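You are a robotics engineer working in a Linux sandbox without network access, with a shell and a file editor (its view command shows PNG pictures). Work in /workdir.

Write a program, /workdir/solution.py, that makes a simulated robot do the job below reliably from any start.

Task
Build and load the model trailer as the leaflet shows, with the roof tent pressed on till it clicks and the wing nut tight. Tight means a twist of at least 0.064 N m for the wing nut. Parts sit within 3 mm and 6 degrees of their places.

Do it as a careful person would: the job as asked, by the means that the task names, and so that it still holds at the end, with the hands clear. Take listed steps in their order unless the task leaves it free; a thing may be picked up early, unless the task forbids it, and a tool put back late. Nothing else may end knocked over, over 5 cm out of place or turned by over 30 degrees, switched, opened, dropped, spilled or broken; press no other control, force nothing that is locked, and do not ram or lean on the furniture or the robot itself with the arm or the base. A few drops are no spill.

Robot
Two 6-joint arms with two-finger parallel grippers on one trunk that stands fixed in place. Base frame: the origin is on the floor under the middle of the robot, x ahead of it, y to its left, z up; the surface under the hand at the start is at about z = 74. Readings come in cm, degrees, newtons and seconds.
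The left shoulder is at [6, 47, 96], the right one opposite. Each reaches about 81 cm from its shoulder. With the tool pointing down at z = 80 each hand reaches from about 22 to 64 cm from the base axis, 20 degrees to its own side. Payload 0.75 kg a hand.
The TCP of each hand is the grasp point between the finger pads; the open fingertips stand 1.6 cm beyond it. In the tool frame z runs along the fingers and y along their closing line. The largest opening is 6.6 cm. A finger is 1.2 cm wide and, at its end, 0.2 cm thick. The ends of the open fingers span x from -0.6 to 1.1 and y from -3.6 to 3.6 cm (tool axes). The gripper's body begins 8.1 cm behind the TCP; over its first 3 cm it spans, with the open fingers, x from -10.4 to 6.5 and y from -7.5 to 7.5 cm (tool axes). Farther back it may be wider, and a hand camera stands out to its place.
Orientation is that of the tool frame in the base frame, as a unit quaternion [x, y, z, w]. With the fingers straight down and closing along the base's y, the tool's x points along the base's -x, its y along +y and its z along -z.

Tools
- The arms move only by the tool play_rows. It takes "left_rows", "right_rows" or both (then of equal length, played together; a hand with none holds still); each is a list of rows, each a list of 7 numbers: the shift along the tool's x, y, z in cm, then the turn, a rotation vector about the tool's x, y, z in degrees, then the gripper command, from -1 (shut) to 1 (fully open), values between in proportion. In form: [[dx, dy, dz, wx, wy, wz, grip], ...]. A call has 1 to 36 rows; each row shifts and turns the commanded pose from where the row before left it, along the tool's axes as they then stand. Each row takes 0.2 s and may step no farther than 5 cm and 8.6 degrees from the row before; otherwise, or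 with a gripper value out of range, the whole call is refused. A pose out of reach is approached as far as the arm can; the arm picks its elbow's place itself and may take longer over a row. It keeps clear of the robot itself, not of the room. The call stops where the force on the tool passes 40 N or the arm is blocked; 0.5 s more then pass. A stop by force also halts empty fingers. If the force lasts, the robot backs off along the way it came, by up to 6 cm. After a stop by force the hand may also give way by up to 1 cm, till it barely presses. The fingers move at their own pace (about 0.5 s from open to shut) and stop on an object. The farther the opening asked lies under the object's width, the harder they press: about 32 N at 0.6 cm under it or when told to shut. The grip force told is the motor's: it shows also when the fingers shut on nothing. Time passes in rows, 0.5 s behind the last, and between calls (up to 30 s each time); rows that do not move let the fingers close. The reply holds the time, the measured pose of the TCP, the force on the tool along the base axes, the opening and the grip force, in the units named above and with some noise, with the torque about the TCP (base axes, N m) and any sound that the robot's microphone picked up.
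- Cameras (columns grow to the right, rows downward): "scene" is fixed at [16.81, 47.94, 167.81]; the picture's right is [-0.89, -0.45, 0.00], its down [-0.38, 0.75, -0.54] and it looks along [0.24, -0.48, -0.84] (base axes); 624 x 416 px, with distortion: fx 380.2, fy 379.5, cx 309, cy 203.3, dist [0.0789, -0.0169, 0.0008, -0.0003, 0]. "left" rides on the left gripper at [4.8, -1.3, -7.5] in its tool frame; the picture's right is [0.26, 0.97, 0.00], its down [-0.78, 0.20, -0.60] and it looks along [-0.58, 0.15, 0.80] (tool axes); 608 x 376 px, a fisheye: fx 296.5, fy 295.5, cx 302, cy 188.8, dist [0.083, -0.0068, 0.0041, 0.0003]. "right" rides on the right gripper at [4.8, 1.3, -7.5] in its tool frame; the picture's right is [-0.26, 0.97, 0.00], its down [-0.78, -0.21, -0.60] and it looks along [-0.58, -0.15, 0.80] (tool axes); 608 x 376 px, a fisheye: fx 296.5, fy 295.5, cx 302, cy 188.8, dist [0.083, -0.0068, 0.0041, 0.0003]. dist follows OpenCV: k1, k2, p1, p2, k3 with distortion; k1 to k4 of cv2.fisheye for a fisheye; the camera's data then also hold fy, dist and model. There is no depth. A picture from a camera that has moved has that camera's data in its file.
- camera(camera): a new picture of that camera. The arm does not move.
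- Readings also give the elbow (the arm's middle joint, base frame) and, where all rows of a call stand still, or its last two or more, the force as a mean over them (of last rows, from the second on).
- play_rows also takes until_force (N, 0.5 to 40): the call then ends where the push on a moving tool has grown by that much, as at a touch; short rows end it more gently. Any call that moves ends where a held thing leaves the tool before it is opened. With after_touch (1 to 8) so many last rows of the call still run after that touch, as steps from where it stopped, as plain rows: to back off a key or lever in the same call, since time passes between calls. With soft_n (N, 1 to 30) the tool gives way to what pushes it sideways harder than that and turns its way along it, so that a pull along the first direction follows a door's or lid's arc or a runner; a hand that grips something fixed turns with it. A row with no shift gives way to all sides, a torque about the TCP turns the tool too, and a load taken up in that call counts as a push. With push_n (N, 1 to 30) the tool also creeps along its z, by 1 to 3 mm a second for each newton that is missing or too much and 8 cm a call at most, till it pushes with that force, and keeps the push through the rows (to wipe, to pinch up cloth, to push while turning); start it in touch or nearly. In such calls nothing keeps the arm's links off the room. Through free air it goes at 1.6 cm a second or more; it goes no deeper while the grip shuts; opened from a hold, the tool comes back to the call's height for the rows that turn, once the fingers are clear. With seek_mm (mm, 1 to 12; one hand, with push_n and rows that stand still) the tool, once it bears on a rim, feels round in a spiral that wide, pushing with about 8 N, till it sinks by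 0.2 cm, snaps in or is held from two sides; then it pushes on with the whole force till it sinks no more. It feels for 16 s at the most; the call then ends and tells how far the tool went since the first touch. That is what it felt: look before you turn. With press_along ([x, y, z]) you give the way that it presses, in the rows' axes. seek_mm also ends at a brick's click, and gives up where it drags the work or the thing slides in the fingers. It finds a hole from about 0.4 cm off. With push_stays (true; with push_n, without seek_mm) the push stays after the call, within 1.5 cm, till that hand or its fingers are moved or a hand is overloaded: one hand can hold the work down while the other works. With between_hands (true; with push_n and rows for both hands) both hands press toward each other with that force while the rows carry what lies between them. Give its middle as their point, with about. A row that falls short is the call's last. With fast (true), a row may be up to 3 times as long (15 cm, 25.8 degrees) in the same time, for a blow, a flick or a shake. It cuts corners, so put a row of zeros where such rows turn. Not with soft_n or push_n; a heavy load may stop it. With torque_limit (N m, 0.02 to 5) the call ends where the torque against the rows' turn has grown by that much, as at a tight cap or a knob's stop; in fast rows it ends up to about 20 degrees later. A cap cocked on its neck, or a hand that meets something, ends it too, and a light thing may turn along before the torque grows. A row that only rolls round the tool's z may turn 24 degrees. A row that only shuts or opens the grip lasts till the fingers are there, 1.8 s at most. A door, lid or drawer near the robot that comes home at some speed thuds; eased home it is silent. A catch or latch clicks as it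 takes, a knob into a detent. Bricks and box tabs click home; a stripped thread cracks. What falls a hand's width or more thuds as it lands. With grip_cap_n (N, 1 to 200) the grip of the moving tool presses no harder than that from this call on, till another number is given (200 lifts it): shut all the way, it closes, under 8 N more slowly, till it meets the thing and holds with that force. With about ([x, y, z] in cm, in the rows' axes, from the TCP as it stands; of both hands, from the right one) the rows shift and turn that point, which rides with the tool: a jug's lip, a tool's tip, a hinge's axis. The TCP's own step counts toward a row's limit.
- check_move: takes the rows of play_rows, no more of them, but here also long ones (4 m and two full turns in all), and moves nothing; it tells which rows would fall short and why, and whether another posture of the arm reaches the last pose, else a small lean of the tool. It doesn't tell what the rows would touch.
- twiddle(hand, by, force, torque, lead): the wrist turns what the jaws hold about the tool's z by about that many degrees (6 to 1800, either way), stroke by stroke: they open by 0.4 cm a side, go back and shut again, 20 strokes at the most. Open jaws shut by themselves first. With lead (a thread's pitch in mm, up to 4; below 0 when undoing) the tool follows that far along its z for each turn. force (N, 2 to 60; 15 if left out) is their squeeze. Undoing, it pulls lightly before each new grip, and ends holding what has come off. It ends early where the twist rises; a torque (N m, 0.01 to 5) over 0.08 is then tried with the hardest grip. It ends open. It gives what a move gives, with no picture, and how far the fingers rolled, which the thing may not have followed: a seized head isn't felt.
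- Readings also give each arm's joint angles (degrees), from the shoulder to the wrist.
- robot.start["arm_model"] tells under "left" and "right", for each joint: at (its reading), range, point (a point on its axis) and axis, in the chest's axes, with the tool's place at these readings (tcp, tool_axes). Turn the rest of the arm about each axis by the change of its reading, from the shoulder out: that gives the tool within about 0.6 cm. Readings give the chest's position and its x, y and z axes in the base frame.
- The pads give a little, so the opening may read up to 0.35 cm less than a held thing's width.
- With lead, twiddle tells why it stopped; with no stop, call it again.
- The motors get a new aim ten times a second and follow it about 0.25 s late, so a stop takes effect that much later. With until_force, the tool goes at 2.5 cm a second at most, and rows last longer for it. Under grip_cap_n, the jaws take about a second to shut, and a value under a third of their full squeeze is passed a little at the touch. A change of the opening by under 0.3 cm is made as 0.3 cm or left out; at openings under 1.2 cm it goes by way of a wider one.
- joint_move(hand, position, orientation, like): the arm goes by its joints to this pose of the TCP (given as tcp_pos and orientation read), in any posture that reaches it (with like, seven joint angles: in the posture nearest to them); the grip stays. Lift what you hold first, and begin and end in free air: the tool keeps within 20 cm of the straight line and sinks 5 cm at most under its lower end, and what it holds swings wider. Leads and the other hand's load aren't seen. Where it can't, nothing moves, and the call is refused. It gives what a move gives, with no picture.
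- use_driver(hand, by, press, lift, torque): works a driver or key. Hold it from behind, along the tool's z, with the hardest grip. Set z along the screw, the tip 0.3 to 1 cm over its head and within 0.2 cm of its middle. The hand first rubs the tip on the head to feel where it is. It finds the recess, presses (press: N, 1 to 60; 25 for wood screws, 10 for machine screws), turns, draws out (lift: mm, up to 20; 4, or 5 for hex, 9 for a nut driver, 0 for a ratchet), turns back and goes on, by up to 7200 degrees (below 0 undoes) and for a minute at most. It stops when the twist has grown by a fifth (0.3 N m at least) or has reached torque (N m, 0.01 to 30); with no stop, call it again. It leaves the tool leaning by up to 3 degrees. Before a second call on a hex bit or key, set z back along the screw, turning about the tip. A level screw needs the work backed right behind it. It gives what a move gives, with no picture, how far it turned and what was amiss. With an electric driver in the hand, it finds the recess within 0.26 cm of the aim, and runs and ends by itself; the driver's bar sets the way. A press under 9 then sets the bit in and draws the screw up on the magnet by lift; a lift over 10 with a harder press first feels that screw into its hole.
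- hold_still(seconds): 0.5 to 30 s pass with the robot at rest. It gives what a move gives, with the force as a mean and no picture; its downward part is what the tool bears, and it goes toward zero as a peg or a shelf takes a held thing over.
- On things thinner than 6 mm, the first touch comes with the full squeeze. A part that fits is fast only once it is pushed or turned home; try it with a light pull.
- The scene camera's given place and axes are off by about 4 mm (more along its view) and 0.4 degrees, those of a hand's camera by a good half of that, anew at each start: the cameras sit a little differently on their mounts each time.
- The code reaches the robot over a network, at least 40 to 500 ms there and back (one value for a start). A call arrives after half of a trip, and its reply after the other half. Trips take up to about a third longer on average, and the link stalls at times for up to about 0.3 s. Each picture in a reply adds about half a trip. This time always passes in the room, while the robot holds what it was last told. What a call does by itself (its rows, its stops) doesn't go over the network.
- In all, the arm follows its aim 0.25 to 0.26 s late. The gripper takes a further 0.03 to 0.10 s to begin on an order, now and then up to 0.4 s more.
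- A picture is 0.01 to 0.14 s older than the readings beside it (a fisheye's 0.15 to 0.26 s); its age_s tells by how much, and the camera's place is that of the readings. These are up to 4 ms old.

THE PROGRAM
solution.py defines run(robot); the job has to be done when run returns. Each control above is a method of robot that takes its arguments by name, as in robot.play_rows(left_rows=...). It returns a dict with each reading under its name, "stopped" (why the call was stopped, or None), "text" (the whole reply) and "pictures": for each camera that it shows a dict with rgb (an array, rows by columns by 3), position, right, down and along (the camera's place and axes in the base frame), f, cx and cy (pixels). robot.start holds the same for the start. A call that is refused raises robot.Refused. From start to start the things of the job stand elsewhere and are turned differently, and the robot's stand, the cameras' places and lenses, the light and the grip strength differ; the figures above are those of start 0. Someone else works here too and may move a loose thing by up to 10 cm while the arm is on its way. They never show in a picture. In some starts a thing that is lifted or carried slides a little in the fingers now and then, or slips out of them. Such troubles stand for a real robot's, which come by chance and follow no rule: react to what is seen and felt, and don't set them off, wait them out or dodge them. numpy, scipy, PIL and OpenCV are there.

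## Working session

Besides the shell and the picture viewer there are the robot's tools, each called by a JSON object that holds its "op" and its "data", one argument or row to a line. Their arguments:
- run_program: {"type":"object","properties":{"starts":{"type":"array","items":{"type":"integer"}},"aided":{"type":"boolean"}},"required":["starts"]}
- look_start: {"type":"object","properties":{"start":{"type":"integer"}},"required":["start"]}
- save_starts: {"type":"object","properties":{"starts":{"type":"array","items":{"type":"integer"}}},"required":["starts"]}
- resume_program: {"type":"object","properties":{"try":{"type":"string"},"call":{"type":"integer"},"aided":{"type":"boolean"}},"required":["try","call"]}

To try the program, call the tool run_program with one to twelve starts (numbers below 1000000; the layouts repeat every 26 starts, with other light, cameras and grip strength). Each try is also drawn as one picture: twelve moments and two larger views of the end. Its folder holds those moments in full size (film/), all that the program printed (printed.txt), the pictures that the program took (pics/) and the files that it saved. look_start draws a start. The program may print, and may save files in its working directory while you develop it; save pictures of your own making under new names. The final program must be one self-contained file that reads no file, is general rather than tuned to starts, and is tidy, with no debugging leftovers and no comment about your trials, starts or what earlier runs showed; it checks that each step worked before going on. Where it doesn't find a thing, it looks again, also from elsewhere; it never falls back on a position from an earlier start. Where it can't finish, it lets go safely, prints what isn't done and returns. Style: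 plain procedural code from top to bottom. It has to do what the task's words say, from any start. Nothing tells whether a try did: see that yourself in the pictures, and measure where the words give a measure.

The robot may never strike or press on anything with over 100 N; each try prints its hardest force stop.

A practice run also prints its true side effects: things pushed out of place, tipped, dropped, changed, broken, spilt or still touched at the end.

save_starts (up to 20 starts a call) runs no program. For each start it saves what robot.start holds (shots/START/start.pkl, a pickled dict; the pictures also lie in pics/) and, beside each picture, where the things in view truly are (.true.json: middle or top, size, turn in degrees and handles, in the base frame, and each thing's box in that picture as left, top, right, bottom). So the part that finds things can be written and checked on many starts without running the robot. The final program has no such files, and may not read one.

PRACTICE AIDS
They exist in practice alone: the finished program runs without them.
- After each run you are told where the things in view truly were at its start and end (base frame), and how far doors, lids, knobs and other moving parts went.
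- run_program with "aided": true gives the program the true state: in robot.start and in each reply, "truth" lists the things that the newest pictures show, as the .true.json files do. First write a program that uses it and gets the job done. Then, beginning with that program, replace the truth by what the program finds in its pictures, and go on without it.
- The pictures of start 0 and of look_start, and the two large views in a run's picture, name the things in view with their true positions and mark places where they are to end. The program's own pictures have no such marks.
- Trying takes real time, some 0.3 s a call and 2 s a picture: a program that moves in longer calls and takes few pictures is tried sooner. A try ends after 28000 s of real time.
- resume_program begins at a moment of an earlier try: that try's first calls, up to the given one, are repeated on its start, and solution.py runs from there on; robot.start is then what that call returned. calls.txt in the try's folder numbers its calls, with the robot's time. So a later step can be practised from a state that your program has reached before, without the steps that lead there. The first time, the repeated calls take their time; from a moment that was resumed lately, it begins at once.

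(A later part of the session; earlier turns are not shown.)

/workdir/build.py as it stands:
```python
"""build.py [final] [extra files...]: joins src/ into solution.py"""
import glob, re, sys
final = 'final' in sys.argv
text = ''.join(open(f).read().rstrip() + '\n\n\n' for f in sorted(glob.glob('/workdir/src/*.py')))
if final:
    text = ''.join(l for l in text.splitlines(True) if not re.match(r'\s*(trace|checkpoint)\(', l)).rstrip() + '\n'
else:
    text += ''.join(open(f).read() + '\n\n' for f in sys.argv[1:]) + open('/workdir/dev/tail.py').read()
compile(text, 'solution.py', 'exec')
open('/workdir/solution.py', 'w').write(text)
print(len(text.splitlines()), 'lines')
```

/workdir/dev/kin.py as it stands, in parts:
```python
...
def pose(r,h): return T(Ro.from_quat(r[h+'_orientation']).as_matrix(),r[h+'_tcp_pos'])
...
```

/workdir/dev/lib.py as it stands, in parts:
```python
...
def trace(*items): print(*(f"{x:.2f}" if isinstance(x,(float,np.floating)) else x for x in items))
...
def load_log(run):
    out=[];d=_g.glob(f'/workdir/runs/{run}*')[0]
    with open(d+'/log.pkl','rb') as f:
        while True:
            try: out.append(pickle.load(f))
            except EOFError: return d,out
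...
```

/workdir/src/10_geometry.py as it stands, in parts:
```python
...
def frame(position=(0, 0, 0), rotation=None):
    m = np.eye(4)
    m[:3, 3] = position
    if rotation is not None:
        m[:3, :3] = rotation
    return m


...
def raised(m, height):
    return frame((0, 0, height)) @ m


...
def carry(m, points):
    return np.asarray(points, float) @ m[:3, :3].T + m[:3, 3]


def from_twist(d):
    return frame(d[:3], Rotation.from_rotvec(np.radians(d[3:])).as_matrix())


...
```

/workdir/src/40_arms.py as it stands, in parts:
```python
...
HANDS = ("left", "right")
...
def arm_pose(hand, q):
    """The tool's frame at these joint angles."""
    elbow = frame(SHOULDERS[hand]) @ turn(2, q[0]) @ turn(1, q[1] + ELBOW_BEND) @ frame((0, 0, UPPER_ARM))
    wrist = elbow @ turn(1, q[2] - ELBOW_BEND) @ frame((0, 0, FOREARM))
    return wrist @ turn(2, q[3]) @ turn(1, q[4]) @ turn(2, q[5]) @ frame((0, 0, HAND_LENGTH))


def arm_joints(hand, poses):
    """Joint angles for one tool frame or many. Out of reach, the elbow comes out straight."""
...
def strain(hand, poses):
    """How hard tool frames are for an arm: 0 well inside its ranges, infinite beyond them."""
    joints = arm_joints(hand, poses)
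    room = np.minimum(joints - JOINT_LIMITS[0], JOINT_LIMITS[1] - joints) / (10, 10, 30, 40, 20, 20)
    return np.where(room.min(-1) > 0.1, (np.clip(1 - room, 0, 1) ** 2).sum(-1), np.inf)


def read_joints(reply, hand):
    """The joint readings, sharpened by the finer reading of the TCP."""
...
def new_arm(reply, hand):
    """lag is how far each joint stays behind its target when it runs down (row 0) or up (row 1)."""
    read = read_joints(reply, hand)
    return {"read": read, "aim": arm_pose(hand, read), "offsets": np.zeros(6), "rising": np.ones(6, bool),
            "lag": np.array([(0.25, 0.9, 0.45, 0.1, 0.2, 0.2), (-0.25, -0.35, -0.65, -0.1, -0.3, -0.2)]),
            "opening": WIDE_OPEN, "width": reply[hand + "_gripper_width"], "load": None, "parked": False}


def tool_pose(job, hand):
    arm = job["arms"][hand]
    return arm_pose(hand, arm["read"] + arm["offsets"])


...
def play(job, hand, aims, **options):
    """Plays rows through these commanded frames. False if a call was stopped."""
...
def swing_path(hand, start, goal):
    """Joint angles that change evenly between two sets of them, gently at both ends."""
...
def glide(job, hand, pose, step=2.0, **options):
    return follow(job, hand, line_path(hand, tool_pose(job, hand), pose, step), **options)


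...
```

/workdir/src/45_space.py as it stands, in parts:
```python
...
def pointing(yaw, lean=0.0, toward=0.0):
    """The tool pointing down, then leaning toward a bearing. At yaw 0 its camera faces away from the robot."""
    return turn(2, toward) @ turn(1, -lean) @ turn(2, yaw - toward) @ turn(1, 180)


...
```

```bash
cd /workdir; cat dev/lib.py dev/tail.py dev/x_steps.py dev/x_survey.py dev/t6.py; python3 dev/t6.py 009 0 100
```

```text
"""all source sections in one namespace, with the file names kept for tracebacks"""
import glob as _g, os as _o
for _f in sorted(_g.glob('/workdir/src/*.py')):
    if _o.path.basename(_f) < _o.environ.get('UPTO','99'): exec(compile(open(_f).read(),_f,'exec'))
np.set_printoptions(suppress=True,linewidth=200,precision=2)
def draw(view,items,scale=2,g=.6,others=()):
    im=np.ascontiguousarray((255*(view['lens']['rgb']/255.)**g).astype(np.uint8)[:,:,::-1])
    im=cv2.resize(im,None,fx=scale,fy=scale,interpolation=cv2.INTER_CUBIC)
    for shape,pose,*rest in items:
        idx=visible_edges(view,shape,pose,others)
        if not len(idx): continue
        px,n,w,m=project_edges(view,shape,pose,idx);pl,cl=edge_peaks(view,px,n,6)
        hit=((np.abs(pl)<1)*np.minimum(1,3*cl)).max(1)
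        for p,nn,h in zip(px,n,hit):
            t=np.array([nn[1],-nn[0]])*1.2;a=((p+.5)*scale-.5-t)*16;b=((p+.5)*scale-.5+t)*16
            cv2.line(im,tuple(a.astype(int)),tuple(b.astype(int)),rest[0] if rest else (0,255,0) if h>.5 else (255,0,255),1,cv2.LINE_AA,4)
    return im
def crop(im,view,shape,pose,n=380,scale=2,pad=12):
    px=to_pixels(view['lens'],carry(inverse(view['camera'])@pose,shape['points']))
    px=px[in_picture(view,px,0)]
    if not len(px): return np.zeros((n,n,3),np.uint8)
    c=(px.min(0)+px.max(0))/2;h=(px.max(0)-px.min(0)).max()/2+pad;s=n/2/h/scale
    return cv2.warpAffine(im,np.array([[s,0,n/2-c[0]*scale*s],[0,s,n/2-c[1]*scale*s]]),(n,n),flags=cv2.INTER_AREA if s<1 else cv2.INTER_LINEAR)
def label(im,t):
    cv2.putText(im,str(t),(4,16),0,.5,(0,0,0),3);cv2.putText(im,str(t),(4,16),0,.5,(0,255,255),1);return im
def tile(ims,cols,out='/workdir/v/a.png'):
    h=max(i.shape[0] for i in ims);w=max(i.shape[1] for i in ims)
    ims=[np.pad(i,((0,h-i.shape[0]+2),(0,w-i.shape[1]+2),(0,0))) for i in ims]
    while len(ims)%cols:ims.append(ims[0]*0)
    cv2.imwrite(out,np.vstack([np.hstack(ims[i:i+cols]) for i in range(0,len(ims),cols)]))
import pickle, time, json
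def trace(*items): print(*(f"{x:.2f}" if isinstance(x,(float,np.floating)) else x for x in items))
def checkpoint(*a): pass
def load_log(run):
    out=[];d=_g.glob(f'/workdir/runs/{run}*')[0]
    with open(d+'/log.pkl','rb') as f:
        while True:
            try: out.append(pickle.load(f))
            except EOFError: return d,out
def with_pictures(d,n,reply):
    reply=dict(reply);reply['pictures']={k:{**p,'rgb':cv2.imread(f'{d}/pics/{n:03d}_{k}.png')[:,:,::-1].copy()} for k,p in reply['pictures'].items()}
    return reply
class Replay:
    """feeds the replies of a logged try back to the code"""
    class Refused(Exception): pass
    class Done(Exception): pass
    def __init__(s,run,n=0):
        s.d,s.log=load_log(run);s.n=n;s.start=with_pictures(s.d,0,s.log[0][2])
    def __getattr__(s,name):
        def call(**k):
            s.n+=1
            if s.n>=len(s.log) or s.log[s.n][0]!=name: raise s.Done(s.n)
            return with_pictures(s.d,s.n,s.log[s.n][2])
        return call


# ---- development harness (not part of the final program) ----
import pickle as _pickle, time as _time, traceback as _traceback
np.set_printoptions(suppress=True, linewidth=220, precision=2)
_state = {"calls": 0, "t0": _time.time(), "robot": 0.0}


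def trace(*items):
    print(f"[{_state['calls']}]", *(f"{x:.2f}" if isinstance(x, (float, np.floating)) else x for x in items), flush=True)


def _slim(reply):
    out = dict(reply)
    out["pictures"] = {k: {a: b for a, b in p.items() if a != "rgb"} for k, p in (reply.get("pictures") or {}).items()}
    return out


class _Log:
    def __init__(self, robot):
        self.robot, self.start, self.Refused = robot, robot.start, robot.Refused
        self.file = open("log.pkl", "wb")
        _pickle.dump(("start", {}, _slim(robot.start)), self.file)

    def __getattr__(self, name):
        def call(**arguments):
            t = _time.time()
            reply = getattr(self.robot, name)(**arguments)
            _state["robot"] += _time.time() - t
            _state["calls"] += 1
            _pickle.dump((name, arguments, {**_slim(reply), "real": _time.time() - t}), self.file)
            self.file.flush()
            if reply["stopped"] or "out of reach" in reply["text"] or "ound" in reply["text"].replace("round", ""):
                trace("NOTE", name, [line for line in reply["text"].split("\n") if not line.startswith(("left", "right", "chest", "time"))])
            return reply
        return call


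def checkpoint(job, label):
    kept = {k: v for k, v in job.items() if k != "robot"}
    with open(f"ck_{_state['calls']}.pkl", "wb") as f:
        _pickle.dump(kept, f)
    trace("CHECKPOINT", label, "time", job["reply"]["time"], "real", _time.time() - _state["t0"])


_run = run


def run(robot):
    print("began", _time.strftime("%H:%M:%S"))
    try:
        _run(_Log(robot))
    except Exception:
        print(_traceback.format_exc())
    print("ended", _time.strftime("%H:%M:%S"), "calls", _state["calls"], "real", round(_time.time() - _state["t0"]), "in robot", round(_state["robot"]), "cpu", round(_time.process_time()))
def run(robot):
    hand = "right"
    job = {"robot": robot, "reply": robot.start, "arms": {h: new_arm(robot.start, h) for h in HANDS}}
    arm = job["arms"][hand]
    q = np.array([36, 33, 58, 1, 87, 36.0])
    play(job, hand, [arm_pose(hand, j) for j in swing_path(hand, arm["read"], q)])
    for k in range(3):
        play(job, hand, [arm_pose(hand, q)] * 3)
    for j, size, n in ((4, 0.3, 4), (2, 0.4, 5), (1, 0.4, 6), (0, 0.12, 5), (3, 0.3, 3), (5, 0.3, 3)):
        for sign in [1] * n + [-1] * n + [0]:
            q[j] += sign * size
            play(job, hand, [arm_pose(hand, q)] * 3)
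def run(robot):
    job = new_job(robot)
    views = survey(job)
    checkpoint(job, "survey")
    trailer = job["trailer"]
    hand = "right"
    def err(pose): return to_twist(frame(-pose[:3, 3]) @ tool_pose(job, hand) @ inverse(frame((0, 0, 0), pose[:3, :3])))
    def grasp():
        poses = np.array([trailer["pose"] @ frame((0, -2.65, 0.15)) @ pointing(0, lean, 0) @ frame((-0.0, 0, -1.66)) for lean in range(0, 45, 3)])
        return poses[np.argmin(strain(hand, poses) + np.arange(len(poses)) * 0.05)]
    job["arms"][hand]["opening"] = 2.6
    for height in (5, 2):
        pose = raised(grasp(), height)
        travel(job, hand, pose) if height == 5 else glide(job, hand, pose, 1)
        trace("arrived", err(pose))
        for k in range(3):
            glide(job, hand, pose, 1); trace("   again", err(pose), job["arms"][hand]["lag"].ravel())
        view = take_view(job, hand)
        fit = fit_pose(view, trailer["shape"], trailer["pose"], wrist_doubt(view, trailer["pose"], 0.15, 0.25))
        trace("close fit", fit["match"], fit["count"], to_twist(inverse(trailer["pose"]) @ fit["pose"]))
        trailer["pose"] = fit["pose"]
    for d in ((0.1, 0, 0), (0.1, 0.1, 0), (0, 0.1, 0), (0, 0, 0), (0, 0, -0.3), (0, 0, -0.6), (0, 0, -0.9), (0, 0, -1.2)):
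        pose = frame(d) @ raised(grasp(), 2)
        glide(job, hand, pose, 1); trace("step", d, err(pose), job["reply"]["right_wrist_force"])
    pose = grasp()
    glide(job, hand, pose, 0.4); trace("down", err(pose), job["reply"]["right_wrist_force"])
    set_opening(job, hand, 0); trace("shut", err(pose), job["reply"]["right_wrist_force"], job["arms"][hand]["width"])
    goal = frame((-5.6, 3, 0)) @ pose
    glide(job, hand, goal, 0.5, free=False); trace("dragged", err(goal), job["reply"]["right_wrist_force"], job["arms"][hand]["width"])
    set_opening(job, hand, 2.4)
    job["arms"][hand]["opening"] = 6.6
    glide(job, hand, raised(tool_pose(job, hand), 8))
    view = take_view(job, hand)
    fit = find_trailer(job, view, trailer["pose"], 5)
    trace("after", fit and (fit["match"], to_twist(inverse(trailer["pose"]) @ fit["pose"])))
    pose = raised(tool_pose(job, hand), 3)
    reply = job["robot"].joint_move(hand=hand, position=pose[:3, 3].tolist(), orientation=Rotation.from_matrix(pose[:3, :3]).as_quat().tolist())
    note_reply(job, reply); trace("joint_move", job["arms"][hand]["read"] - arm_joints(hand, pose), reply["time"])
    job["arms"][hand]["aim"] = pose
    for d in (-2, 0):
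        glide(job, hand, raised(pose, d)); trace("then", job["arms"][hand]["lag"].ravel())
from lib import *
import sys
d,L=load_log(sys.argv[1]);lo,hi=int(sys.argv[2]),int(sys.argv[3])
aim={h:arm_pose(h,read_joints(L[0][2],h)) for h in HANDS};prev={h:read_joints(L[0][2],h) for h in HANDS}
for i,(n,k,r) in enumerate(L[1:],1):
    if n!='play_rows': continue
    for h in HANDS:
        q=read_joints(r,h)
        if h+'_rows' in k:
            c0=arm_joints(h,aim[h]);cs=[]
            for row in k[h+'_rows']: aim[h]=aim[h]@from_twist(np.array(row[:6]));cs.append(arm_joints(h,aim[h]))
            c=cs[-1]
            if lo<=i<hi: print(i,h[0],'dcmd',c-c0,'moved',q-prev[h],'lag',q-c,'q',q.round(0))
        prev[h]=q
        if r['stopped']: aim[h]=arm_pose(h,q)
1 r dcmd [-16.17  16.21 -16.17   1.11  -2.79 -15.9 ] moved [-16.39  15.62 -15.37   1.41  -2.59 -16.  ] lag [-0.22 -0.6   0.8   0.29  0.2  -0.1 ] q [36. 32. 59.  1. 87. 36.]
2 r dcmd [ 0.  0.  0. -0.  0.  0.] moved [ 0.    0.1  -0.08  0.    0.01  0.  ] lag [-0.21 -0.49  0.72  0.3   0.21 -0.1 ] q [36. 33. 59.  1. 87. 36.]
3 r dcmd [0. 0. 0. 0. 0. 0.] moved [ 0.    0.01 -0.03  0.   -0.04  0.  ] lag [-0.21 -0.48  0.68  0.3   0.17 -0.1 ] q [36. 33. 59.  1. 87. 36.]
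4 r dcmd [0. 0. 0. 0. 0. 0.] moved [ 0.    0.05 -0.08  0.    0.04  0.  ] lag [-0.2  -0.43  0.6   0.3   0.22 -0.1 ] q [36. 33. 59.  1. 87. 36.]
5 r dcmd [0.  0.  0.  0.  0.3 0. ] moved [ 0.    0.01  0.   -0.   -0.    0.  ] lag [-0.2  -0.42  0.6   0.3  -0.09 -0.1 ] q [36. 33. 59.  1. 87. 36.]
6 r dcmd [ 0.   0.   0.   0.   0.3 -0. ] moved [-0.    0.02 -0.01  0.1  -0.02  0.  ] lag [-0.21 -0.41  0.59  0.4  -0.4  -0.1 ] q [36. 33. 59.  1. 87. 36.]
7 r dcmd [ 0.   0.   0.   0.   0.3 -0. ] moved [ 0.03  0.17 -0.32 -0.09  0.7   0.  ] lag [-0.18 -0.24  0.28  0.31  0.   -0.1 ] q [36. 33. 58.  1. 88. 36.]
8 r dcmd [ 0.   0.   0.  -0.   0.3 -0. ] moved [ 0.    0.   -0.02  0.   -0.02  0.  ] lag [-0.18 -0.24  0.26  0.31 -0.32 -0.1 ] q [36. 33. 58.  1. 88. 36.]
9 r dcmd [ 0.   0.   0.   0.  -0.3  0. ] moved [ 0.    0.03 -0.04 -0.    0.04  0.  ] lag [-0.18 -0.21  0.22  0.31  0.02 -0.1 ] q [36. 33. 58.  1. 88. 36.]
10 r dcmd [ 0.   0.  -0.   0.  -0.3  0. ] moved [-0.03  0.04 -0.02 -0.01 -0.44  0.  ] lag [-0.21 -0.17  0.2   0.3  -0.12 -0.1 ] q [36. 33. 58.  1. 87. 36.]
11 r dcmd [ 0.   0.   0.   0.  -0.3 -0. ] moved [ 0.01  0.   -0.01  0.   -0.01  0.  ] lag [-0.2  -0.17  0.19  0.3   0.18 -0.1 ] q [36. 33. 58.  1. 87. 36.]
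12 r dcmd [ 0.  -0.   0.  -0.  -0.3  0. ] moved [ 0.    0.   -0.09  0.   -0.19  0.  ] lag [-0.2  -0.16  0.1   0.3   0.28 -0.1 ] q [36. 33. 58.  1. 87. 36.]
13 r dcmd [0. 0. 0. 0. 0. 0.] moved [ 0.01  0.01 -0.    0.   -0.01  0.  ] lag [-0.19 -0.15  0.1   0.3   0.27 -0.1 ] q [36. 33. 58.  1. 87. 36.]
14 r dcmd [0.  0.  0.4 0.  0.  0. ] moved [ 0.01  0.01  0.89  0.1  -0.56  0.  ] lag [-0.18 -0.14  0.59  0.41 -0.29 -0.1 ] q [36. 33. 59.  1. 87. 36.]
15 r dcmd [0.  0.  0.4 0.  0.  0. ] moved [ 0.03  0.01 -0.01 -0.13  0.08  0.  ] lag [-0.15 -0.12  0.18  0.28 -0.2  -0.1 ] q [36. 33. 59.  1. 87. 36.]
16 r dcmd [-0.   0.   0.4  0.  -0.  -0. ] moved [ 0.04  0.    0.01 -0.08  0.21  0.  ] lag [-0.11 -0.12 -0.2   0.2   0.01 -0.1 ] q [36. 33. 59.  1. 87. 36.]
17 r dcmd [ 0.   0.   0.4 -0.  -0.   0. ] moved [ 0.04  0.03  0.4   0.01 -0.11  0.  ] lag [-0.07 -0.09 -0.2   0.21 -0.11 -0.1 ] q [36. 33. 59.  1. 87. 36.]
18 r dcmd [0.  0.  0.4 0.  0.  0. ] moved [ 0.01 -0.01  0.43  0.01  0.03  0.  ] lag [-0.06 -0.1  -0.17  0.22 -0.07 -0.1 ] q [36. 33. 60.  1. 87. 36.]
19 r dcmd [ 0.   0.  -0.4 -0.   0.  -0. ] moved [-0.01  0.07 -0.37 -0.    0.46  0.  ] lag [-0.07 -0.03 -0.14  0.21  0.38 -0.1 ] q [36. 33. 59.  1. 87. 36.]
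20 r dcmd [-0.  -0.  -0.4  0.  -0.  -0. ] moved [ 0.01  0.14 -0.58  0.   -0.01  0.  ] lag [-0.06  0.11 -0.32  0.22  0.38 -0.1 ] q [36. 33. 59.  1. 87. 36.]
21 r dcmd [ 0.   0.  -0.4 -0.   0.   0. ] moved [-0.01  0.04 -0.19 -0.01  0.09  0.  ] lag [-0.07  0.15 -0.11  0.21  0.47 -0.1 ] q [36. 33. 59.  1. 87. 36.]
22 r dcmd [ 0.   0.  -0.4 -0.   0.  -0. ] moved [ 0.01  0.03 -0.31  0.   -0.37  0.  ] lag [-0.06  0.18 -0.02  0.21  0.09 -0.1 ] q [36. 33. 58.  1. 87. 36.]
23 r dcmd [ 0.   0.  -0.4  0.   0.   0. ] moved [-0.01  0.03 -0.52 -0.    0.07  0.  ] lag [-0.07  0.21 -0.14  0.21  0.16 -0.1 ] q [36. 33. 58.  1. 87. 36.]
24 r dcmd [0. 0. 0. 0. 0. 0.] moved [ 0.    0.02 -0.07  0.    0.02  0.  ] lag [-0.07  0.22 -0.2   0.21  0.19 -0.1 ] q [36. 33. 58.  1. 87. 36.]
25 r dcmd [ 0.   0.4  0.  -0.   0.  -0. ] moved [ 0.01 -0.02  0.02  0.   -0.27  0.  ] lag [-0.06 -0.2  -0.18  0.22 -0.08 -0.1 ] q [36. 33. 58.  1. 87. 36.]
26 r dcmd [ 0.   0.4  0.   0.  -0.   0. ] moved [-0.03  0.19  0.   -0.01  0.01  0.  ] lag [-0.09 -0.41 -0.18  0.2  -0.07 -0.1 ] q [36. 33. 58.  1. 87. 36.]
27 r dcmd [ 0.   0.4 -0.   0.   0.   0. ] moved [0.01 0.42 0.04 0.   0.04 0.  ] lag [-0.08 -0.4  -0.14  0.21 -0.04 -0.1 ] q [36. 34. 58.  1. 87. 36.]
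28 r dcmd [ 0.   0.4  0.  -0.  -0.   0. ] moved [-0.01  0.71 -0.01 -0.    0.39  0.  ] lag [-0.08 -0.09 -0.14  0.21  0.35 -0.1 ] q [36. 35. 58.  1. 87. 36.]
29 r dcmd [ 0.   0.4 -0.   0.   0.   0. ] moved [ 0.    0.11  0.05 -0.   -0.46  0.  ] lag [-0.08 -0.38 -0.09  0.21 -0.1  -0.1 ] q [36. 35. 58.  1. 87. 36.]
30 r dcmd [0.  0.4 0.  0.  0.  0. ] moved [-0.01  0.74 -0.02 -0.    0.21  0.  ] lag [-0.1  -0.04 -0.11  0.2   0.11 -0.1 ] q [36. 35. 58.  1. 87. 36.]
31 r dcmd [ 0.  -0.4 -0.  -0.   0.  -0. ] moved [ 0.02  0.02 -0.02  0.01 -0.23  0.  ] lag [-0.07  0.39 -0.13  0.21 -0.12 -0.1 ] q [36. 35. 58.  1. 87. 36.]
32 r dcmd [ 0.  -0.4  0.  -0.   0.   0. ] moved [-0.    0.   -0.01 -0.    0.19  0.  ] lag [-0.08  0.79 -0.14  0.21  0.07 -0.1 ] q [36. 35. 58.  1. 87. 36.]
33 r dcmd [ 0.  -0.4  0.   0.   0.   0. ] moved [ 0.01 -0.02  0.03  0.   -0.01  0.  ] lag [-0.07  1.17 -0.1   0.21  0.06 -0.1 ] q [36. 35. 58.  1. 87. 36.]
34 r dcmd [ 0.  -0.4  0.  -0.  -0.   0. ] moved [-0.   -0.14  0.01 -0.    0.03  0.  ] lag [-0.07  1.43 -0.09  0.21  0.09 -0.1 ] q [36. 35. 58.  1. 87. 36.]
35 r dcmd [ 0.  -0.4 -0.  -0.   0.   0. ] moved [ 0.03 -0.62  0.09  0.11 -0.2   0.  ] lag [-0.04  1.21 -0.    0.32 -0.11 -0.1 ] q [36. 35. 58.  1. 87. 36.]
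36 r dcmd [ 0.  -0.4  0.   0.   0.   0. ] moved [-0.01 -0.22  0.01 -0.01  0.12  0.  ] lag [-0.05  1.39  0.01  0.32  0.01 -0.1 ] q [36. 34. 58.  1. 87. 36.]
37 r dcmd [0. 0. 0. 0. 0. 0.] moved [ 0.01 -0.03 -0.02  0.    0.    0.  ] lag [-0.05  1.36 -0.01  0.32  0.01 -0.1 ] q [36. 34. 58.  1. 87. 36.]
38 r dcmd [ 0.12 -0.    0.    0.   -0.    0.  ] moved [ 0.06 -0.01 -0.06 -0.02  0.19  0.1 ] lag [-0.11  1.35 -0.07  0.3   0.2   0.  ] q [36. 34. 58.  1. 87. 36.]
39 r dcmd [0.12 0.   0.   0.   0.   0.  ] moved [ 0.   -0.04 -0.03  0.   -0.01  0.  ] lag [-0.23  1.31 -0.1   0.3   0.19  0.  ] q [36. 34. 58.  1. 87. 36.]
40 r dcmd [ 0.12  0.   -0.   -0.    0.   -0.  ] moved [ 0.16 -0.01 -0.1  -0.02  0.    0.1 ] lag [-0.19  1.31 -0.2   0.29  0.19  0.1 ] q [36. 34. 58.  1. 87. 36.]
41 r dcmd [ 0.12  0.    0.    0.    0.   -0.  ] moved [ 0.19 -0.09  0.12 -0.   -0.29 -0.1 ] lag [-0.12  1.21 -0.08  0.28 -0.09  0.  ] q [36. 34. 58.  1. 87. 36.]
42 r dcmd [ 0.12  0.    0.   -0.    0.    0.  ] moved [ 0.05 -0.02 -0.01  0.02  0.    0.  ] lag [-0.2   1.2  -0.09  0.3  -0.09  0.  ] q [36. 34. 58.  1. 87. 36.]
43 r dcmd [-0.12  0.    0.    0.    0.    0.  ] moved [ 0.   -0.04  0.    0.    0.07  0.  ] lag [-0.07  1.16 -0.09  0.3  -0.02  0.  ] q [36. 34. 58.  1. 87. 36.]
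44 r dcmd [-0.12  0.    0.   -0.    0.    0.  ] moved [-0.05 -0.01 -0.03 -0.02  0.08  0.  ] lag [-0.    1.15 -0.12  0.28  0.06  0.  ] q [36. 34. 58.  1. 87. 36.]
45 r dcmd [-0.12 -0.    0.    0.   -0.    0.  ] moved [-0.2  -0.05 -0.05  0.    0.18 -0.2 ] lag [-0.08  1.1  -0.17  0.29  0.24 -0.2 ] q [36. 34. 58.  1. 87. 36.]
46 r dcmd [-0.12  0.    0.   -0.    0.   -0.  ] moved [-0.    0.   -0.08 -0.    0.02  0.  ] lag [ 0.04  1.1  -0.25  0.28  0.26 -0.2 ] q [36. 34. 58.  1. 87. 36.]
47 r dcmd [-0.12  0.   -0.   -0.    0.   -0.  ] moved [-0.18 -0.05  0.06  0.01  0.03  0.1 ] lag [-0.02  1.05 -0.19  0.29  0.28 -0.1 ] q [36. 34. 58.  1. 87. 36.]
48 r dcmd [0. 0. 0. 0. 0. 0.] moved [-0.01 -0.02  0.   -0.    0.01  0.  ] lag [-0.03  1.03 -0.19  0.29  0.3  -0.1 ] q [36. 34. 58.  1. 87. 36.]
49 r dcmd [ 0.  -0.   0.   0.3  0.   0. ] moved [-0.14 -0.02  0.01  0.42 -0.18 -0.1 ] lag [-0.17  1.01 -0.18  0.41  0.11 -0.2 ] q [36. 34. 58.  2. 87. 36.]
50 r dcmd [0.  0.  0.  0.3 0.  0. ] moved [-0.   -0.01 -0.    0.    0.    0.  ] lag [-0.17  1.   -0.18  0.11  0.12 -0.2 ] q [36. 34. 58.  2. 87. 36.]
51 r dcmd [ 0.   0.   0.   0.3 -0.  -0. ] moved [-0.01 -0.04 -0.03  0.4  -0.1   0.  ] lag [-0.18  0.96 -0.21  0.21  0.02 -0.2 ] q [36. 34. 58.  2. 87. 36.]
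52 r dcmd [ 0.  -0.  -0.  -0.3  0.   0. ] moved [ 0.   -0.03  0.02 -0.   -0.02  0.  ] lag [-0.18  0.93 -0.19  0.51 -0.   -0.2 ] q [36. 34. 58.  2. 87. 36.]
53 r dcmd [ 0.   0.   0.  -0.3 -0.  -0. ] moved [-0.01  0.01 -0.02 -0.3  -0.02  0.  ] lag [-0.19  0.94 -0.21  0.5  -0.03 -0.2 ] q [36. 34. 58.  2. 87. 36.]
54 r dcmd [ 0.   0.   0.  -0.3  0.  -0. ] moved [ 0.02 -0.05  0.09 -0.39  0.01  0.  ] lag [-0.17  0.89 -0.12  0.41 -0.01 -0.2 ] q [36. 34. 58.  1. 87. 36.]
55 r dcmd [0. 0. 0. 0. 0. 0.] moved [-0.   -0.02 -0.01  0.    0.    0.  ] lag [-0.17  0.87 -0.13  0.41 -0.01 -0.2 ] q [36. 34. 58.  1. 87. 36.]
56 r dcmd [0.  0.  0.  0.  0.  0.3] moved [ 0.01  0.04 -0.09  0.    0.29  0.3 ] lag [-0.16  0.91 -0.22  0.41  0.28 -0.2 ] q [36. 34. 58.  1. 87. 36.]
57 r dcmd [0.  0.  0.  0.  0.  0.3] moved [-0.01 -0.04  0.05 -0.   -0.08  0.3 ] lag [-0.17  0.87 -0.17  0.41  0.2  -0.2 ] q [36. 34. 58.  1. 87. 36.]
58 r dcmd [ 0.   0.   0.  -0.   0.   0.3] moved [ 0.01 -0.01 -0.01  0.   -0.    0.1 ] lag [-0.16  0.85 -0.18  0.41  0.19 -0.4 ] q [36. 34. 58.  1. 87. 36.]
59 r dcmd [ 0.   0.   0.   0.   0.  -0.3] moved [-0.   -0.02 -0.01  0.    0.    0.  ] lag [-0.16  0.83 -0.19  0.41  0.2  -0.1 ] q [36. 34. 58.  1. 87. 36.]
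60 r dcmd [ 0.   0.   0.   0.   0.  -0.3] moved [-0.01 -0.04  0.01 -0.    0.04 -0.4 ] lag [-0.17  0.79 -0.17  0.41  0.23 -0.2 ] q [36. 34. 58.  1. 87. 36.]
61 r dcmd [ 0.   0.   0.  -0.   0.  -0.3] moved [ 0.   -0.01  0.01  0.   -0.09  0.  ] lag [-0.17  0.78 -0.17  0.41  0.14  0.1 ] q [36. 34. 58.  1. 87. 36.]
62 r dcmd [0. 0. 0. 0. 0. 0.] moved [-0.   -0.01 -0.    0.    0.    0.  ] lag [-0.17  0.77 -0.17  0.41  0.15  0.1 ] q [36. 34. 58.  1. 87. 36.]
```

View /workdir/start0/pics/000_scene.png

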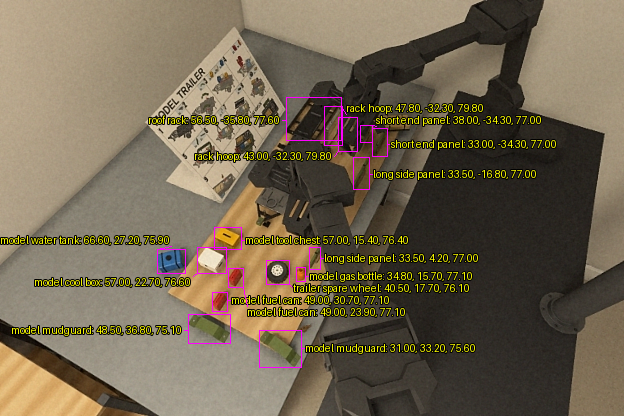

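```bash
cd /workdir/dev; cat > t7.py <<'E'
from lib import *
import sys
rows=[]
for s in range(4):
    d,L=load_log(f'009_start{s}');h='right'
    aim=arm_pose(h,read_joints(L[0][2],h));out=[]
    for i,(n,k,r) in enumerate(L[1:],1):
        c0=arm_joints(h,aim)
        for row in k[h+'_rows']: aim=aim@from_twist(np.array(row[:6]))
        c=arm_joints(h,aim);q=read_joints(r,h)
        out.append((c-c0,q-c,np.array(r['right_tcp_pos'])-aim[:3,3],r['time']))
    rows.append(out)
for i in range(62):
    j=np.abs(rows[0][i][0]).argmax()
    print(f'{i+1:2d} q{j+1}{rows[0][i][0][j]:+.1f}',' | '.join(' '.join(f'{x:+.2f}' for x in rows[s][i][1][[1,2,4]])+'  '+' '.join(f'{x:+.2f}' for x in rows[s][i][2][[0,2]]) for s in range(4)), f'{rows[0][i][3]-rows[0][i-1][3]:.1f}')
E
python3 t7.py; python3 - <<'E'
from lib import *
d,L=load_log('009_start0');print(L[14][1]);print(L[14][2]['text']);print(L[13][2]['text'])
E
```

```text
 1 q3-16.8 -0.73 +0.92 -0.07  -0.26 +0.17 | -0.54 +0.57 +0.09  -0.21 +0.18 | -0.08 -1.22 +1.07  +0.10 +0.72 | -0.60 +0.80 +0.20  -0.25 +0.11 -78.0
 2 q5-0.0 -0.63 +0.65 -0.13  -0.17 +0.22 | -0.49 +0.47 +0.07  -0.18 +0.19 | -0.07 -0.79 +0.70  +0.07 +0.48 | -0.49 +0.72 +0.21  -0.23 +0.06 1.3
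 3 q1+0.0 -0.59 +0.59 -0.11  -0.16 +0.22 | -0.45 +0.40 +0.08  -0.16 +0.19 | -0.09 -0.68 +0.61  +0.06 +0.44 | -0.48 +0.68 +0.17  -0.21 +0.07 1.2
 4 q1+0.0 -0.58 +0.57 -0.13  -0.15 +0.22 | -0.47 +0.40 +0.08  -0.16 +0.21 | -0.08 -0.67 +0.62  +0.07 +0.43 | -0.43 +0.60 +0.22  -0.20 +0.07 1.3
 5 q5+0.3 -0.54 +0.50 -0.38  -0.05 +0.23 | -0.46 +0.36 -0.21  -0.06 +0.23 | +0.03 -0.69 +0.69  +0.05 +0.34 | -0.42 +0.60 -0.09  -0.11 +0.07 1.3
 6 q5+0.3 -0.40 +0.26 +0.06  -0.10 +0.23 | -0.31 +0.14 +0.14  -0.09 +0.21 | +0.02 -0.49 +0.20  +0.12 +0.25 | -0.41 +0.59 -0.40  -0.04 +0.06 1.3
 7 q5+0.3 -0.37 +0.20 -0.21  -0.00 +0.23 | -0.30 +0.12 -0.17  +0.01 +0.21 | +0.07 -0.38 +0.18  +0.11 +0.14 | -0.24 +0.28 +0.00  -0.05 +0.07 1.3
 8 q5+0.3 -0.23 -0.02 +0.10  -0.03 +0.22 | -0.19 -0.06 +0.23  -0.05 +0.20 | +0.05 -0.31 -0.14  +0.18 +0.12 | -0.24 +0.26 -0.32  +0.04 +0.08 1.2
 9 q5-0.3 -0.10 -0.28 +0.52  -0.07 +0.23 | -0.15 -0.10 +0.07  +0.01 +0.19 | +0.08 -0.34 +0.27  +0.07 +0.11 | -0.21 +0.22 +0.02  -0.04 +0.07 1.3
10 q5-0.3 -0.04 -0.24 +0.23  -0.02 +0.17 | -0.05 -0.21 +0.46  -0.07 +0.16 | +0.08 -0.32 +0.30  +0.05 +0.10 | -0.17 +0.20 -0.12  +0.02 +0.05 1.3
11 q5-0.3 -0.06 -0.20 +0.48  -0.10 +0.16 | -0.02 -0.27 +0.54  -0.07 +0.16 | +0.09 -0.33 +0.58  -0.02 +0.10 | -0.17 +0.19 +0.18  -0.06 +0.05 1.3
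12 q5-0.3 -0.01 -0.20 +0.20  -0.03 +0.12 | -0.02 -0.29 +0.62  -0.10 +0.17 | +0.09 -0.34 +0.57  -0.09 +0.10 | -0.16 +0.10 +0.28  -0.07 +0.09 1.3
13 q1+0.0 -0.00 -0.19 +0.21  -0.03 +0.10 | -0.01 -0.32 +0.59  -0.08 +0.17 | +0.09 -0.33 +0.48  -0.07 +0.09 | -0.15 +0.10 +0.27  -0.07 +0.08 1.2
14 q3+0.4 -0.02 +0.08 -0.11  -0.02 -0.02 | +0.00 -0.59 +0.11  +0.15 +0.32 | +0.09 -0.59 +0.32  +0.06 +0.24 | -0.14 +0.59 -0.29  -0.08 -0.18 1.3
15 q3+0.4 +0.01 -0.12 -0.13  +0.06 +0.06 | -0.01 -0.39 +0.02  +0.11 +0.22 | +0.12 -0.61 +0.28  +0.09 +0.22 | -0.12 +0.18 -0.20  +0.03 +0.02 1.3
16 q3+0.4 -0.00 -0.39 +0.11  +0.08 +0.21 | +0.01 -0.78 +0.11  +0.20 +0.40 | +0.11 -0.59 +0.20  +0.09 +0.22 | -0.12 -0.20 +0.01  +0.08 +0.22 1.3
17 q3+0.4 +0.04 -0.38 +0.09  +0.08 +0.16 | +0.00 -0.69 +0.11  +0.18 +0.36 | +0.09 -0.53 +0.18  +0.08 +0.20 | -0.09 -0.20 -0.11  +0.09 +0.19 1.2
18 q3+0.4 +0.07 -0.37 +0.09  +0.07 +0.13 | +0.03 -0.52 +0.16  +0.12 +0.25 | +0.11 -0.39 +0.11  +0.05 +0.11 | -0.10 -0.17 -0.07  +0.06 +0.18 1.3
19 q3-0.4 +0.07 +0.06 -0.12  -0.01 -0.09 | +0.02 -0.11 +0.28  -0.04 +0.04 | +0.08 +0.08 -0.01  -0.05 -0.11 | -0.03 -0.14 +0.38  -0.07 +0.10 1.3
20 q3-0.4 +0.06 +0.10 +0.17  -0.11 -0.11 | +0.08 -0.09 +0.42  -0.09 -0.03 | +0.11 +0.28 +0.18  -0.15 -0.25 | +0.11 -0.32 +0.38  -0.02 +0.07 1.3
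21 q3-0.4 +0.04 +0.43 -0.20  -0.08 -0.26 | +0.11 +0.11 +0.31  -0.12 -0.16 | +0.13 +0.14 +0.13  -0.10 -0.19 | +0.15 -0.11 +0.47  -0.10 -0.08 1.3
22 q3-0.4 +0.04 -0.02 +0.27  -0.09 -0.02 | +0.12 -0.03 +0.37  -0.10 -0.09 | +0.13 +0.50 +0.08  -0.19 -0.38 | +0.18 -0.02 +0.09  -0.03 -0.15 1.3
23 q3-0.4 -0.00 -0.16 +0.44  -0.11 +0.08 | +0.12 +0.26 +0.15  -0.12 -0.25 | +0.14 -0.16 +0.02  +0.02 -0.04 | +0.21 -0.14 +0.16  -0.01 -0.12 1.2
24 q1+0.0 +0.00 -0.15 +0.45  -0.11 +0.07 | +0.12 +0.23 +0.12  -0.10 -0.23 | +0.12 -0.11 -0.02  +0.02 -0.05 | +0.22 -0.20 +0.19  +0.00 -0.10 1.3
25 q2+0.4 -0.35 -0.12 +0.15  -0.03 +0.39 | -0.13 +0.17 +0.09  -0.08 +0.03 | -0.26 +0.15 -0.27  +0.02 +0.16 | -0.20 -0.18 -0.08  +0.06 +0.28 1.3
26 q2+0.4 -0.37 -0.12 +0.16  -0.04 +0.40 | -0.41 +0.12 -0.08  -0.02 +0.31 | -0.37 +0.15 -0.18  -0.02 +0.26 | -0.41 -0.18 -0.07  +0.07 +0.47 1.3
27 q2+0.4 -0.37 -0.07 +0.11  -0.04 +0.37 | -0.43 +0.14 -0.10  -0.02 +0.32 | -0.40 +0.06 -0.04  -0.03 +0.33 | -0.40 -0.14 -0.04  +0.05 +0.43 1.2
28 q2+0.4 -0.33 -0.11 +0.11  -0.02 +0.36 | -0.45 +0.09 -0.03  -0.03 +0.36 | -0.48 +0.07 -0.04  -0.04 +0.40 | -0.09 -0.14 +0.35  -0.05 +0.16 1.3
29 q2+0.4 -0.31 -0.07 +0.03  -0.01 +0.32 | -0.48 +0.08 -0.03  -0.01 +0.39 | -0.53 +0.12 -0.06  -0.04 +0.42 | -0.38 -0.09 -0.10  +0.06 +0.39 1.3
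30 q2+0.4 -0.48 -0.05 -0.07  +0.00 +0.46 | -0.49 +0.09 -0.01  -0.01 +0.39 | -0.62 +0.20 -0.09  -0.06 +0.46 | -0.04 -0.11 +0.11  +0.01 +0.09 1.3
31 q2-0.4 -0.07 -0.05 +0.13  -0.05 +0.09 | -0.04 +0.02 +0.29  -0.08 +0.02 | -0.20 +0.21 -0.09  -0.07 +0.07 | +0.39 -0.13 -0.12  +0.07 -0.28 1.3
32 q2-0.4 +0.32 -0.25 +0.54  -0.10 -0.16 | +0.36 -0.16 +0.47  -0.08 -0.24 | +0.21 +0.22 +0.01  -0.10 -0.30 | +0.79 -0.14 +0.07  +0.02 -0.64 1.2
33 q2-0.4 +0.73 -0.28 +0.30  -0.03 -0.52 | +0.77 -0.21 +0.40  -0.05 -0.59 | +0.57 +0.12 +0.13  -0.10 -0.58 | +1.17 -0.10 +0.06  +0.01 -1.01 1.3
34 q2-0.4 +1.09 -0.26 +0.34  -0.05 -0.85 | +1.14 -0.19 +0.28  -0.02 -0.93 | +1.00 -0.22 +0.38  -0.06 -0.79 | +1.43 -0.09 +0.09  +0.00 -1.25 1.3
35 q2-0.4 +1.25 -0.10 +0.17  -0.02 -1.08 | +1.00 +0.03 -0.17  +0.04 -0.92 | +1.39 -0.28 +0.32  -0.01 -1.11 | +1.21 -0.00 -0.11  -0.00 -1.09 1.3
36 q2-0.4 +1.13 -0.11 +0.07  +0.00 -0.97 | +1.39 -0.30 +0.41  -0.02 -1.11 | +1.33 -0.21 +0.07  +0.01 -1.10 | +1.39 +0.01 +0.01  -0.03 -1.27 1.3
37 q1+0.0 +1.11 -0.11 +0.09  -0.01 -0.95 | +1.36 -0.36 +0.46  -0.03 -1.05 | +1.28 -0.18 +0.03  +0.01 -1.07 | +1.36 -0.01 +0.01  -0.03 -1.23 1.2
38 q1+0.1 +1.03 -0.01 -0.02  +0.06 -0.93 | +1.31 -0.37 +0.42  +0.03 -1.00 | +1.24 -0.09 -0.02  +0.07 -1.08 | +1.35 -0.07 +0.20  -0.02 -1.19 1.3
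39 q1+0.1 +0.99 +0.02 +0.02  +0.08 -0.91 | +1.27 -0.40 +0.42  +0.06 -0.95 | +1.10 +0.03 -0.07  +0.03 -1.01 | +1.31 -0.10 +0.19  +0.05 -1.14 1.3
40 q1+0.1 +0.97 +0.01 +0.03  +0.14 -0.89 | +1.27 -0.43 +0.39  +0.11 -0.93 | +1.07 +0.10 -0.09  +0.03 -1.02 | +1.31 -0.20 +0.19  +0.07 -1.08 1.3
41 q1+0.1 +0.92 +0.01 -0.00  +0.07 -0.84 | +1.20 -0.41 +0.39  +0.10 -0.88 | +1.04 +0.12 -0.20  +0.03 -1.01 | +1.21 -0.08 -0.09  +0.07 -1.06 1.3
42 q1+0.1 +0.90 -0.01 -0.00  +0.11 -0.81 | +1.19 -0.40 +0.30  +0.07 -0.87 | +1.00 +0.19 -0.21  +0.04 -1.01 | +1.20 -0.09 -0.09  +0.11 -1.04 1.2
43 q1-0.1 +0.90 -0.07 +0.02  +0.07 -0.78 | +1.16 -0.39 +0.28  +0.00 -0.85 | +0.99 +0.20 -0.19  -0.04 -1.00 | +1.16 -0.09 -0.02  +0.02 -1.01 1.3
44 q1-0.1 +0.89 -0.11 +0.09  -0.00 -0.75 | +1.13 -0.39 +0.29  -0.06 -0.82 | +0.96 +0.23 -0.20  -0.10 -0.99 | +1.15 -0.12 +0.06  -0.02 -0.98 1.3
45 q1-0.1 +0.88 -0.13 +0.09  -0.04 -0.73 | +1.10 -0.40 +0.30  -0.10 -0.79 | +0.93 +0.22 -0.19  -0.15 -0.96 | +1.10 -0.17 +0.24  -0.02 -0.91 1.3
46 q1-0.1 +0.83 -0.11 +0.07  -0.09 -0.70 | +1.07 -0.41 +0.30  -0.10 -0.76 | +0.88 +0.21 -0.18  -0.11 -0.91 | +1.10 -0.25 +0.26  -0.06 -0.87 1.3
47 q1-0.1 +0.84 -0.11 -0.03  -0.04 -0.70 | +1.04 -0.40 +0.28  -0.11 -0.74 | +0.87 +0.19 -0.09  -0.14 -0.89 | +1.05 -0.19 +0.28  -0.06 -0.86 1.3
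48 q1+0.0 +0.82 -0.11 -0.02  -0.04 -0.69 | +1.02 -0.41 +0.28  -0.11 -0.72 | +0.84 +0.16 -0.07  -0.14 -0.85 | +1.03 -0.19 +0.30  -0.06 -0.84 1.2
49 q4+0.3 +0.81 -0.11 -0.02  +0.03 -0.67 | +1.00 -0.41 +0.29  -0.01 -0.69 | +0.82 +0.13 +0.02  -0.07 -0.81 | +1.01 -0.18 +0.11  +0.05 -0.82 1.3
50 q4+0.3 +0.72 -0.07 +0.22  -0.02 -0.61 | +0.96 -0.40 +0.31  -0.01 -0.66 | +0.83 +0.05 +0.14  -0.04 -0.78 | +1.00 -0.18 +0.12  +0.11 -0.81 1.3
51 q4+0.3 +0.76 -0.25 +0.22  +0.09 -0.57 | +0.93 -0.38 +0.30  -0.00 -0.65 | +0.82 -0.00 +0.19  -0.03 -0.75 | +0.96 -0.21 +0.02  +0.13 -0.76 1.3
52 q4-0.3 +0.78 -0.31 +0.35  +0.02 -0.54 | +0.91 -0.39 +0.31  -0.05 -0.62 | +0.79 -0.01 +0.19  -0.09 -0.71 | +0.93 -0.19 -0.00  +0.07 -0.74 1.2
53 q4-0.3 +0.72 -0.29 +0.30  +0.01 -0.50 | +0.89 -0.38 +0.22  +0.03 -0.61 | +0.77 -0.04 +0.18  -0.12 -0.67 | +0.94 -0.21 -0.03  +0.09 -0.74 1.3
54 q4-0.3 +0.72 -0.29 +0.19  -0.03 -0.50 | +0.89 -0.39 +0.21  -0.03 -0.60 | +0.69 +0.00 +0.20  -0.11 -0.63 | +0.89 -0.12 -0.01  +0.06 -0.74 1.3
55 q1+0.0 +0.69 -0.24 +0.17  -0.03 -0.49 | +0.87 -0.40 +0.22  -0.03 -0.58 | +0.68 -0.01 +0.20  -0.10 -0.61 | +0.87 -0.13 -0.01  +0.06 -0.72 1.3
56 q6+0.3 +0.68 -0.20 -0.09  +0.07 -0.51 | +0.84 -0.36 +0.12  -0.01 -0.57 | +0.66 -0.02 +0.20  -0.09 -0.59 | +0.91 -0.22 +0.28  +0.00 -0.71 1.3
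57 q6+0.3 +0.63 -0.10 -0.11  +0.07 -0.52 | +0.83 -0.36 +0.13  -0.01 -0.56 | +0.68 -0.04 +0.17  -0.07 -0.60 | +0.87 -0.17 +0.20  +0.01 -0.70 1.2
58 q6+0.3 +0.62 -0.10 -0.11  +0.07 -0.51 | +0.80 -0.49 +0.31  -0.02 -0.47 | +0.68 -0.09 +0.22  -0.06 -0.57 | +0.85 -0.18 +0.19  +0.01 -0.68 1.3
59 q6-0.3 +0.61 -0.10 -0.11  +0.07 -0.50 | +0.77 -0.44 +0.28  -0.02 -0.46 | +0.66 -0.12 +0.20  -0.06 -0.53 | +0.83 -0.19 +0.20  +0.01 -0.66 1.3
60 q6-0.3 +0.61 -0.15 -0.05  +0.07 -0.48 | +0.75 -0.44 +0.19  +0.01 -0.45 | +0.63 -0.11 +0.17  -0.05 -0.51 | +0.79 -0.17 +0.23  +0.00 -0.63 1.3
61 q6-0.3 +0.62 -0.18 +0.11  +0.05 -0.47 | +0.74 -0.44 +0.19  +0.01 -0.44 | +0.63 -0.12 +0.06  -0.01 -0.51 | +0.78 -0.17 +0.14  +0.02 -0.62 1.3
62 q1+0.0 +0.61 -0.20 +0.09  +0.06 -0.45 | +0.73 -0.46 +0.22  +0.01 -0.42 | +0.60 -0.08 +0.02  -0.02 -0.50 | +0.77 -0.17 +0.15  +0.02 -0.61 1.2
{'right_rows': [[0.1200112530665507, -0.09185826666168495, 0.20859415832265427, 0.23537387058926332, 0.32334276037960274, 0.006971395408322233, 1.0], [-7.105427357601002e-15, 3.552713678800501e-15, 0.0, 1.4263562823664184e-17, 1.280155697749545e-17, 4.892148110516561e-18, 1.0], [0.0, 0.0, 0.0, 1.4263562823664184e-17, 1.280155697749545e-17, -1.3198727517168656e-18, 1.0]]}
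time: 18.6
left_tcp_pos: [32.57, 13.57, 102.25]
left_orientation: [0.001, 1.0, 0.006, -0.007]
left_wrist_force: [-0.7, 0.6, -0.8]
left_mean force: [-0.75, 0.41, -0.32]
left_torque: [-0.01, -0.07, -0.04]
left_gripper_width: 6.6
left_grip_force: 0.0
left_joint angles: [51.5, 14.2, 0.0, 78.5, 0.2, 88.4, 51.3]
left_elbow: [14.19, 36.7, 123.6]
right_tcp_pos: [47.75, -16.18, 97.2]
right_orientation: [0.001, 1.0, 0.017, 0.005]
right_wrist_force: [-3.6, -2.8, -1.4]
right_mean force: [0.16, -0.08, -0.04]
right_torque: [0.17, -0.07, 0.0]
right_gripper_width: 6.6
right_grip_force: 0.0
right_joint angles: [35.9, 33.0, 0.0, 58.5, 1.4, 86.9, 35.9]
right_elbow: [23.29, -34.51, 117.9]
right joints allow a turn about the tool's z of: [140.0, -210.0]
chest position: [-0.0, 0.01, 96.01]
chest axes: [[1.0, 0.0, 0.0], [0.0, 1.0, 0.0], [0.0, 0.0, 1.0]]
time: 17.3
left_tcp_pos: [32.57, 13.57, 102.25]
left_orientation: [0.001, 1.0, 0.006, -0.007]
left_wrist_force: [-1.6, 0.2, -0.2]
left_mean force: [-0.85, 0.88, -0.83]
left_torque: [0.01, -0.08, -0.03]
left_gripper_width: 6.6
left_grip_force: 0.0
left_joint angles: [51.5, 14.2, 0.0, 78.5, 0.2, 88.4, 51.3]
left_elbow: [14.19, 36.7, 123.6]
right_tcp_pos: [47.86, -16.11, 97.54]
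right_orientation: [0.001, 1.0, 0.02, 0.007]
right_wrist_force: [1.4, 1.8, 1.7]
right_mean force: [1.5, 1.24, 1.79]
right_torque: [-0.15, 0.1, -0.05]
right_gripper_width: 6.6
right_grip_force: 0.0
right_joint angles: [35.9, 33.0, 0.0, 57.8, 1.4, 87.2, 35.9]
right_elbow: [23.29, -34.51, 117.9]
right joints allow a turn about the tool's z of: [140.0, -210.0]
chest position: [-0.0, 0.01, 96.01]
chest axes: [[1.0, 0.0, 0.0], [0.0, 1.0, 0.0], [0.0, 0.0, 1.0]]
```

```bash
cd /workdir; cat > dev/x_fine.py <<'E'
SLACK = np.array([0.09, 0.75, 0.25, 0.1, 0.17, 0.1])
LEAST = np.array([0.04, 0.12, 0.1, 0.1, 0.1, 0.15])


def follow(job, hand, path, free=True, gain=0.8, least=LEAST, **options):
    arm = job["arms"][hand]
    at, targets, moved = arm["read"], [], np.zeros(6, bool)
    target = arm_joints(hand, arm["aim"])
    for joints in path:
        step = joints - arm["offsets"] - at
        going = (np.abs(step) > least) | (moved & (step * arm["sense"] > 0))
        turned = going & (step * arm["sense"] < 0)
        arm["sense"] = np.where(turned, -arm["sense"], arm["sense"])
        if turned.any() and not targets:
            targets.append(np.where(turned, at - arm["bias"] + arm["sense"] * SLACK, target))
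        at, moved = np.where(going, at + step, at), moved | going
        target = np.where(going, at - arm["bias"] + arm["sense"] * SLACK, target)
        targets.append(target)
    done = play(job, hand, [arm_pose(hand, joints) for joints in targets + targets[-1:]], **options)
    if done and free:
        arm["bias"] += np.where(moved, gain * np.clip(arm["read"] - at, -1.5, 1.5), 0)
    return done


def run(robot):
    job = {"robot": robot, "reply": robot.start, "arms": {h: new_arm(robot.start, h) for h in HANDS}}
    random = np.random.default_rng(1)
    for arm in job["arms"].values():
        arm["sense"], arm["bias"] = np.ones(6), np.array([0, 0.4, 0, 0, 0.1, 0])
    hand = "right"
    arm = job["arms"][hand]
    point = np.array([0, 0, 4.0])
    def err(pose):
        now = tool_pose(job, hand)
        return np.r_[carry(now, point) - carry(pose, point), np.degrees(Rotation.from_matrix(now[:3, :3] @ pose[:3, :3].T).as_rotvec())]
    def redistribute(pose):
        q = arm["read"] + arm["offsets"]
        now = tool_pose(job, hand)
        J = np.array([np.r_[carry(arm_pose(hand, q + s), point) - carry(now, point), np.degrees(Rotation.from_matrix(arm_pose(hand, q + s)[:3, :3] @ now[:3, :3].T).as_rotvec())] for s in 0.01 * np.eye(6)]).T / 0.01
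        W = 1 / np.array([0.04, 0.04, 0.15, 0.5, 0.5, 0.3])
        best = None
        for mask in range(64):
            use = np.array([mask >> k & 1 for k in range(6)], bool)
            d = np.zeros(6)
            if use.any():
                d[use] = np.linalg.lstsq(W[:, None] * J[:, use], -W * err(pose), rcond=None)[0]
            cost = np.sum((W * (J @ d + err(pose))) ** 2) + use @ np.array([1, 1.5, 2.5, 0.7, 1.5, 0.5]) + 1.5 * np.sum(use & (d * arm["sense"] < 0))
            if best is None or cost < best[0]:
                best = cost, d
        return q + best[1]
    for trial in range(18):
        variant = trial % 3
        while True:
            goal = frame((random.uniform(42, 54), random.uniform(-25, -3), random.uniform(90, 93))) @ pointing(random.uniform(-30, 90), random.choice([0, 0, 15, 30]), 35)
            if strain(hand, goal) < 0.5:
                break
        follow(job, hand, swing_path(hand, arm["read"], arm_joints(hand, raised(goal, 4))))
        glide(job, hand, raised(goal, 1.5), 1.0)
        trace("T", variant, "hover", err(raised(goal, 1.5)))
        glide(job, hand, goal, 0.5)
        for k in range(4):
            e = err(goal)
            trace("T", variant, "try%d" % k, e, arm["bias"])
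            if k == 3 or np.hypot(*e[:2]) < 0.06 and abs(e[2]) < 0.2:
                break
            if variant == 0:
                follow(job, hand, [arm_joints(hand, goal)])
            elif variant == 1:
                follow(job, hand, [arm_joints(hand, raised(goal, h)) for h in (0.8, 1.5, 1.5, 1.0, 0.5, 0)])
            else:
                follow(job, hand, [redistribute(goal)], least=0.01)
        trace("T", variant, "final", e)
        for depth in (0.4, 0.8, 1.2):
            glide(job, hand, raised(goal, -depth), 0.5, free=False)
            trace("T", variant, "down%.1f" % depth, err(raised(goal, -depth)), np.array(job["reply"]["right_mean force"] if "right_mean force" in job["reply"] else job["reply"]["right_wrist_force"]))
E
python3 build.py dev/x_fine.py
```

```text
1176 lines
```

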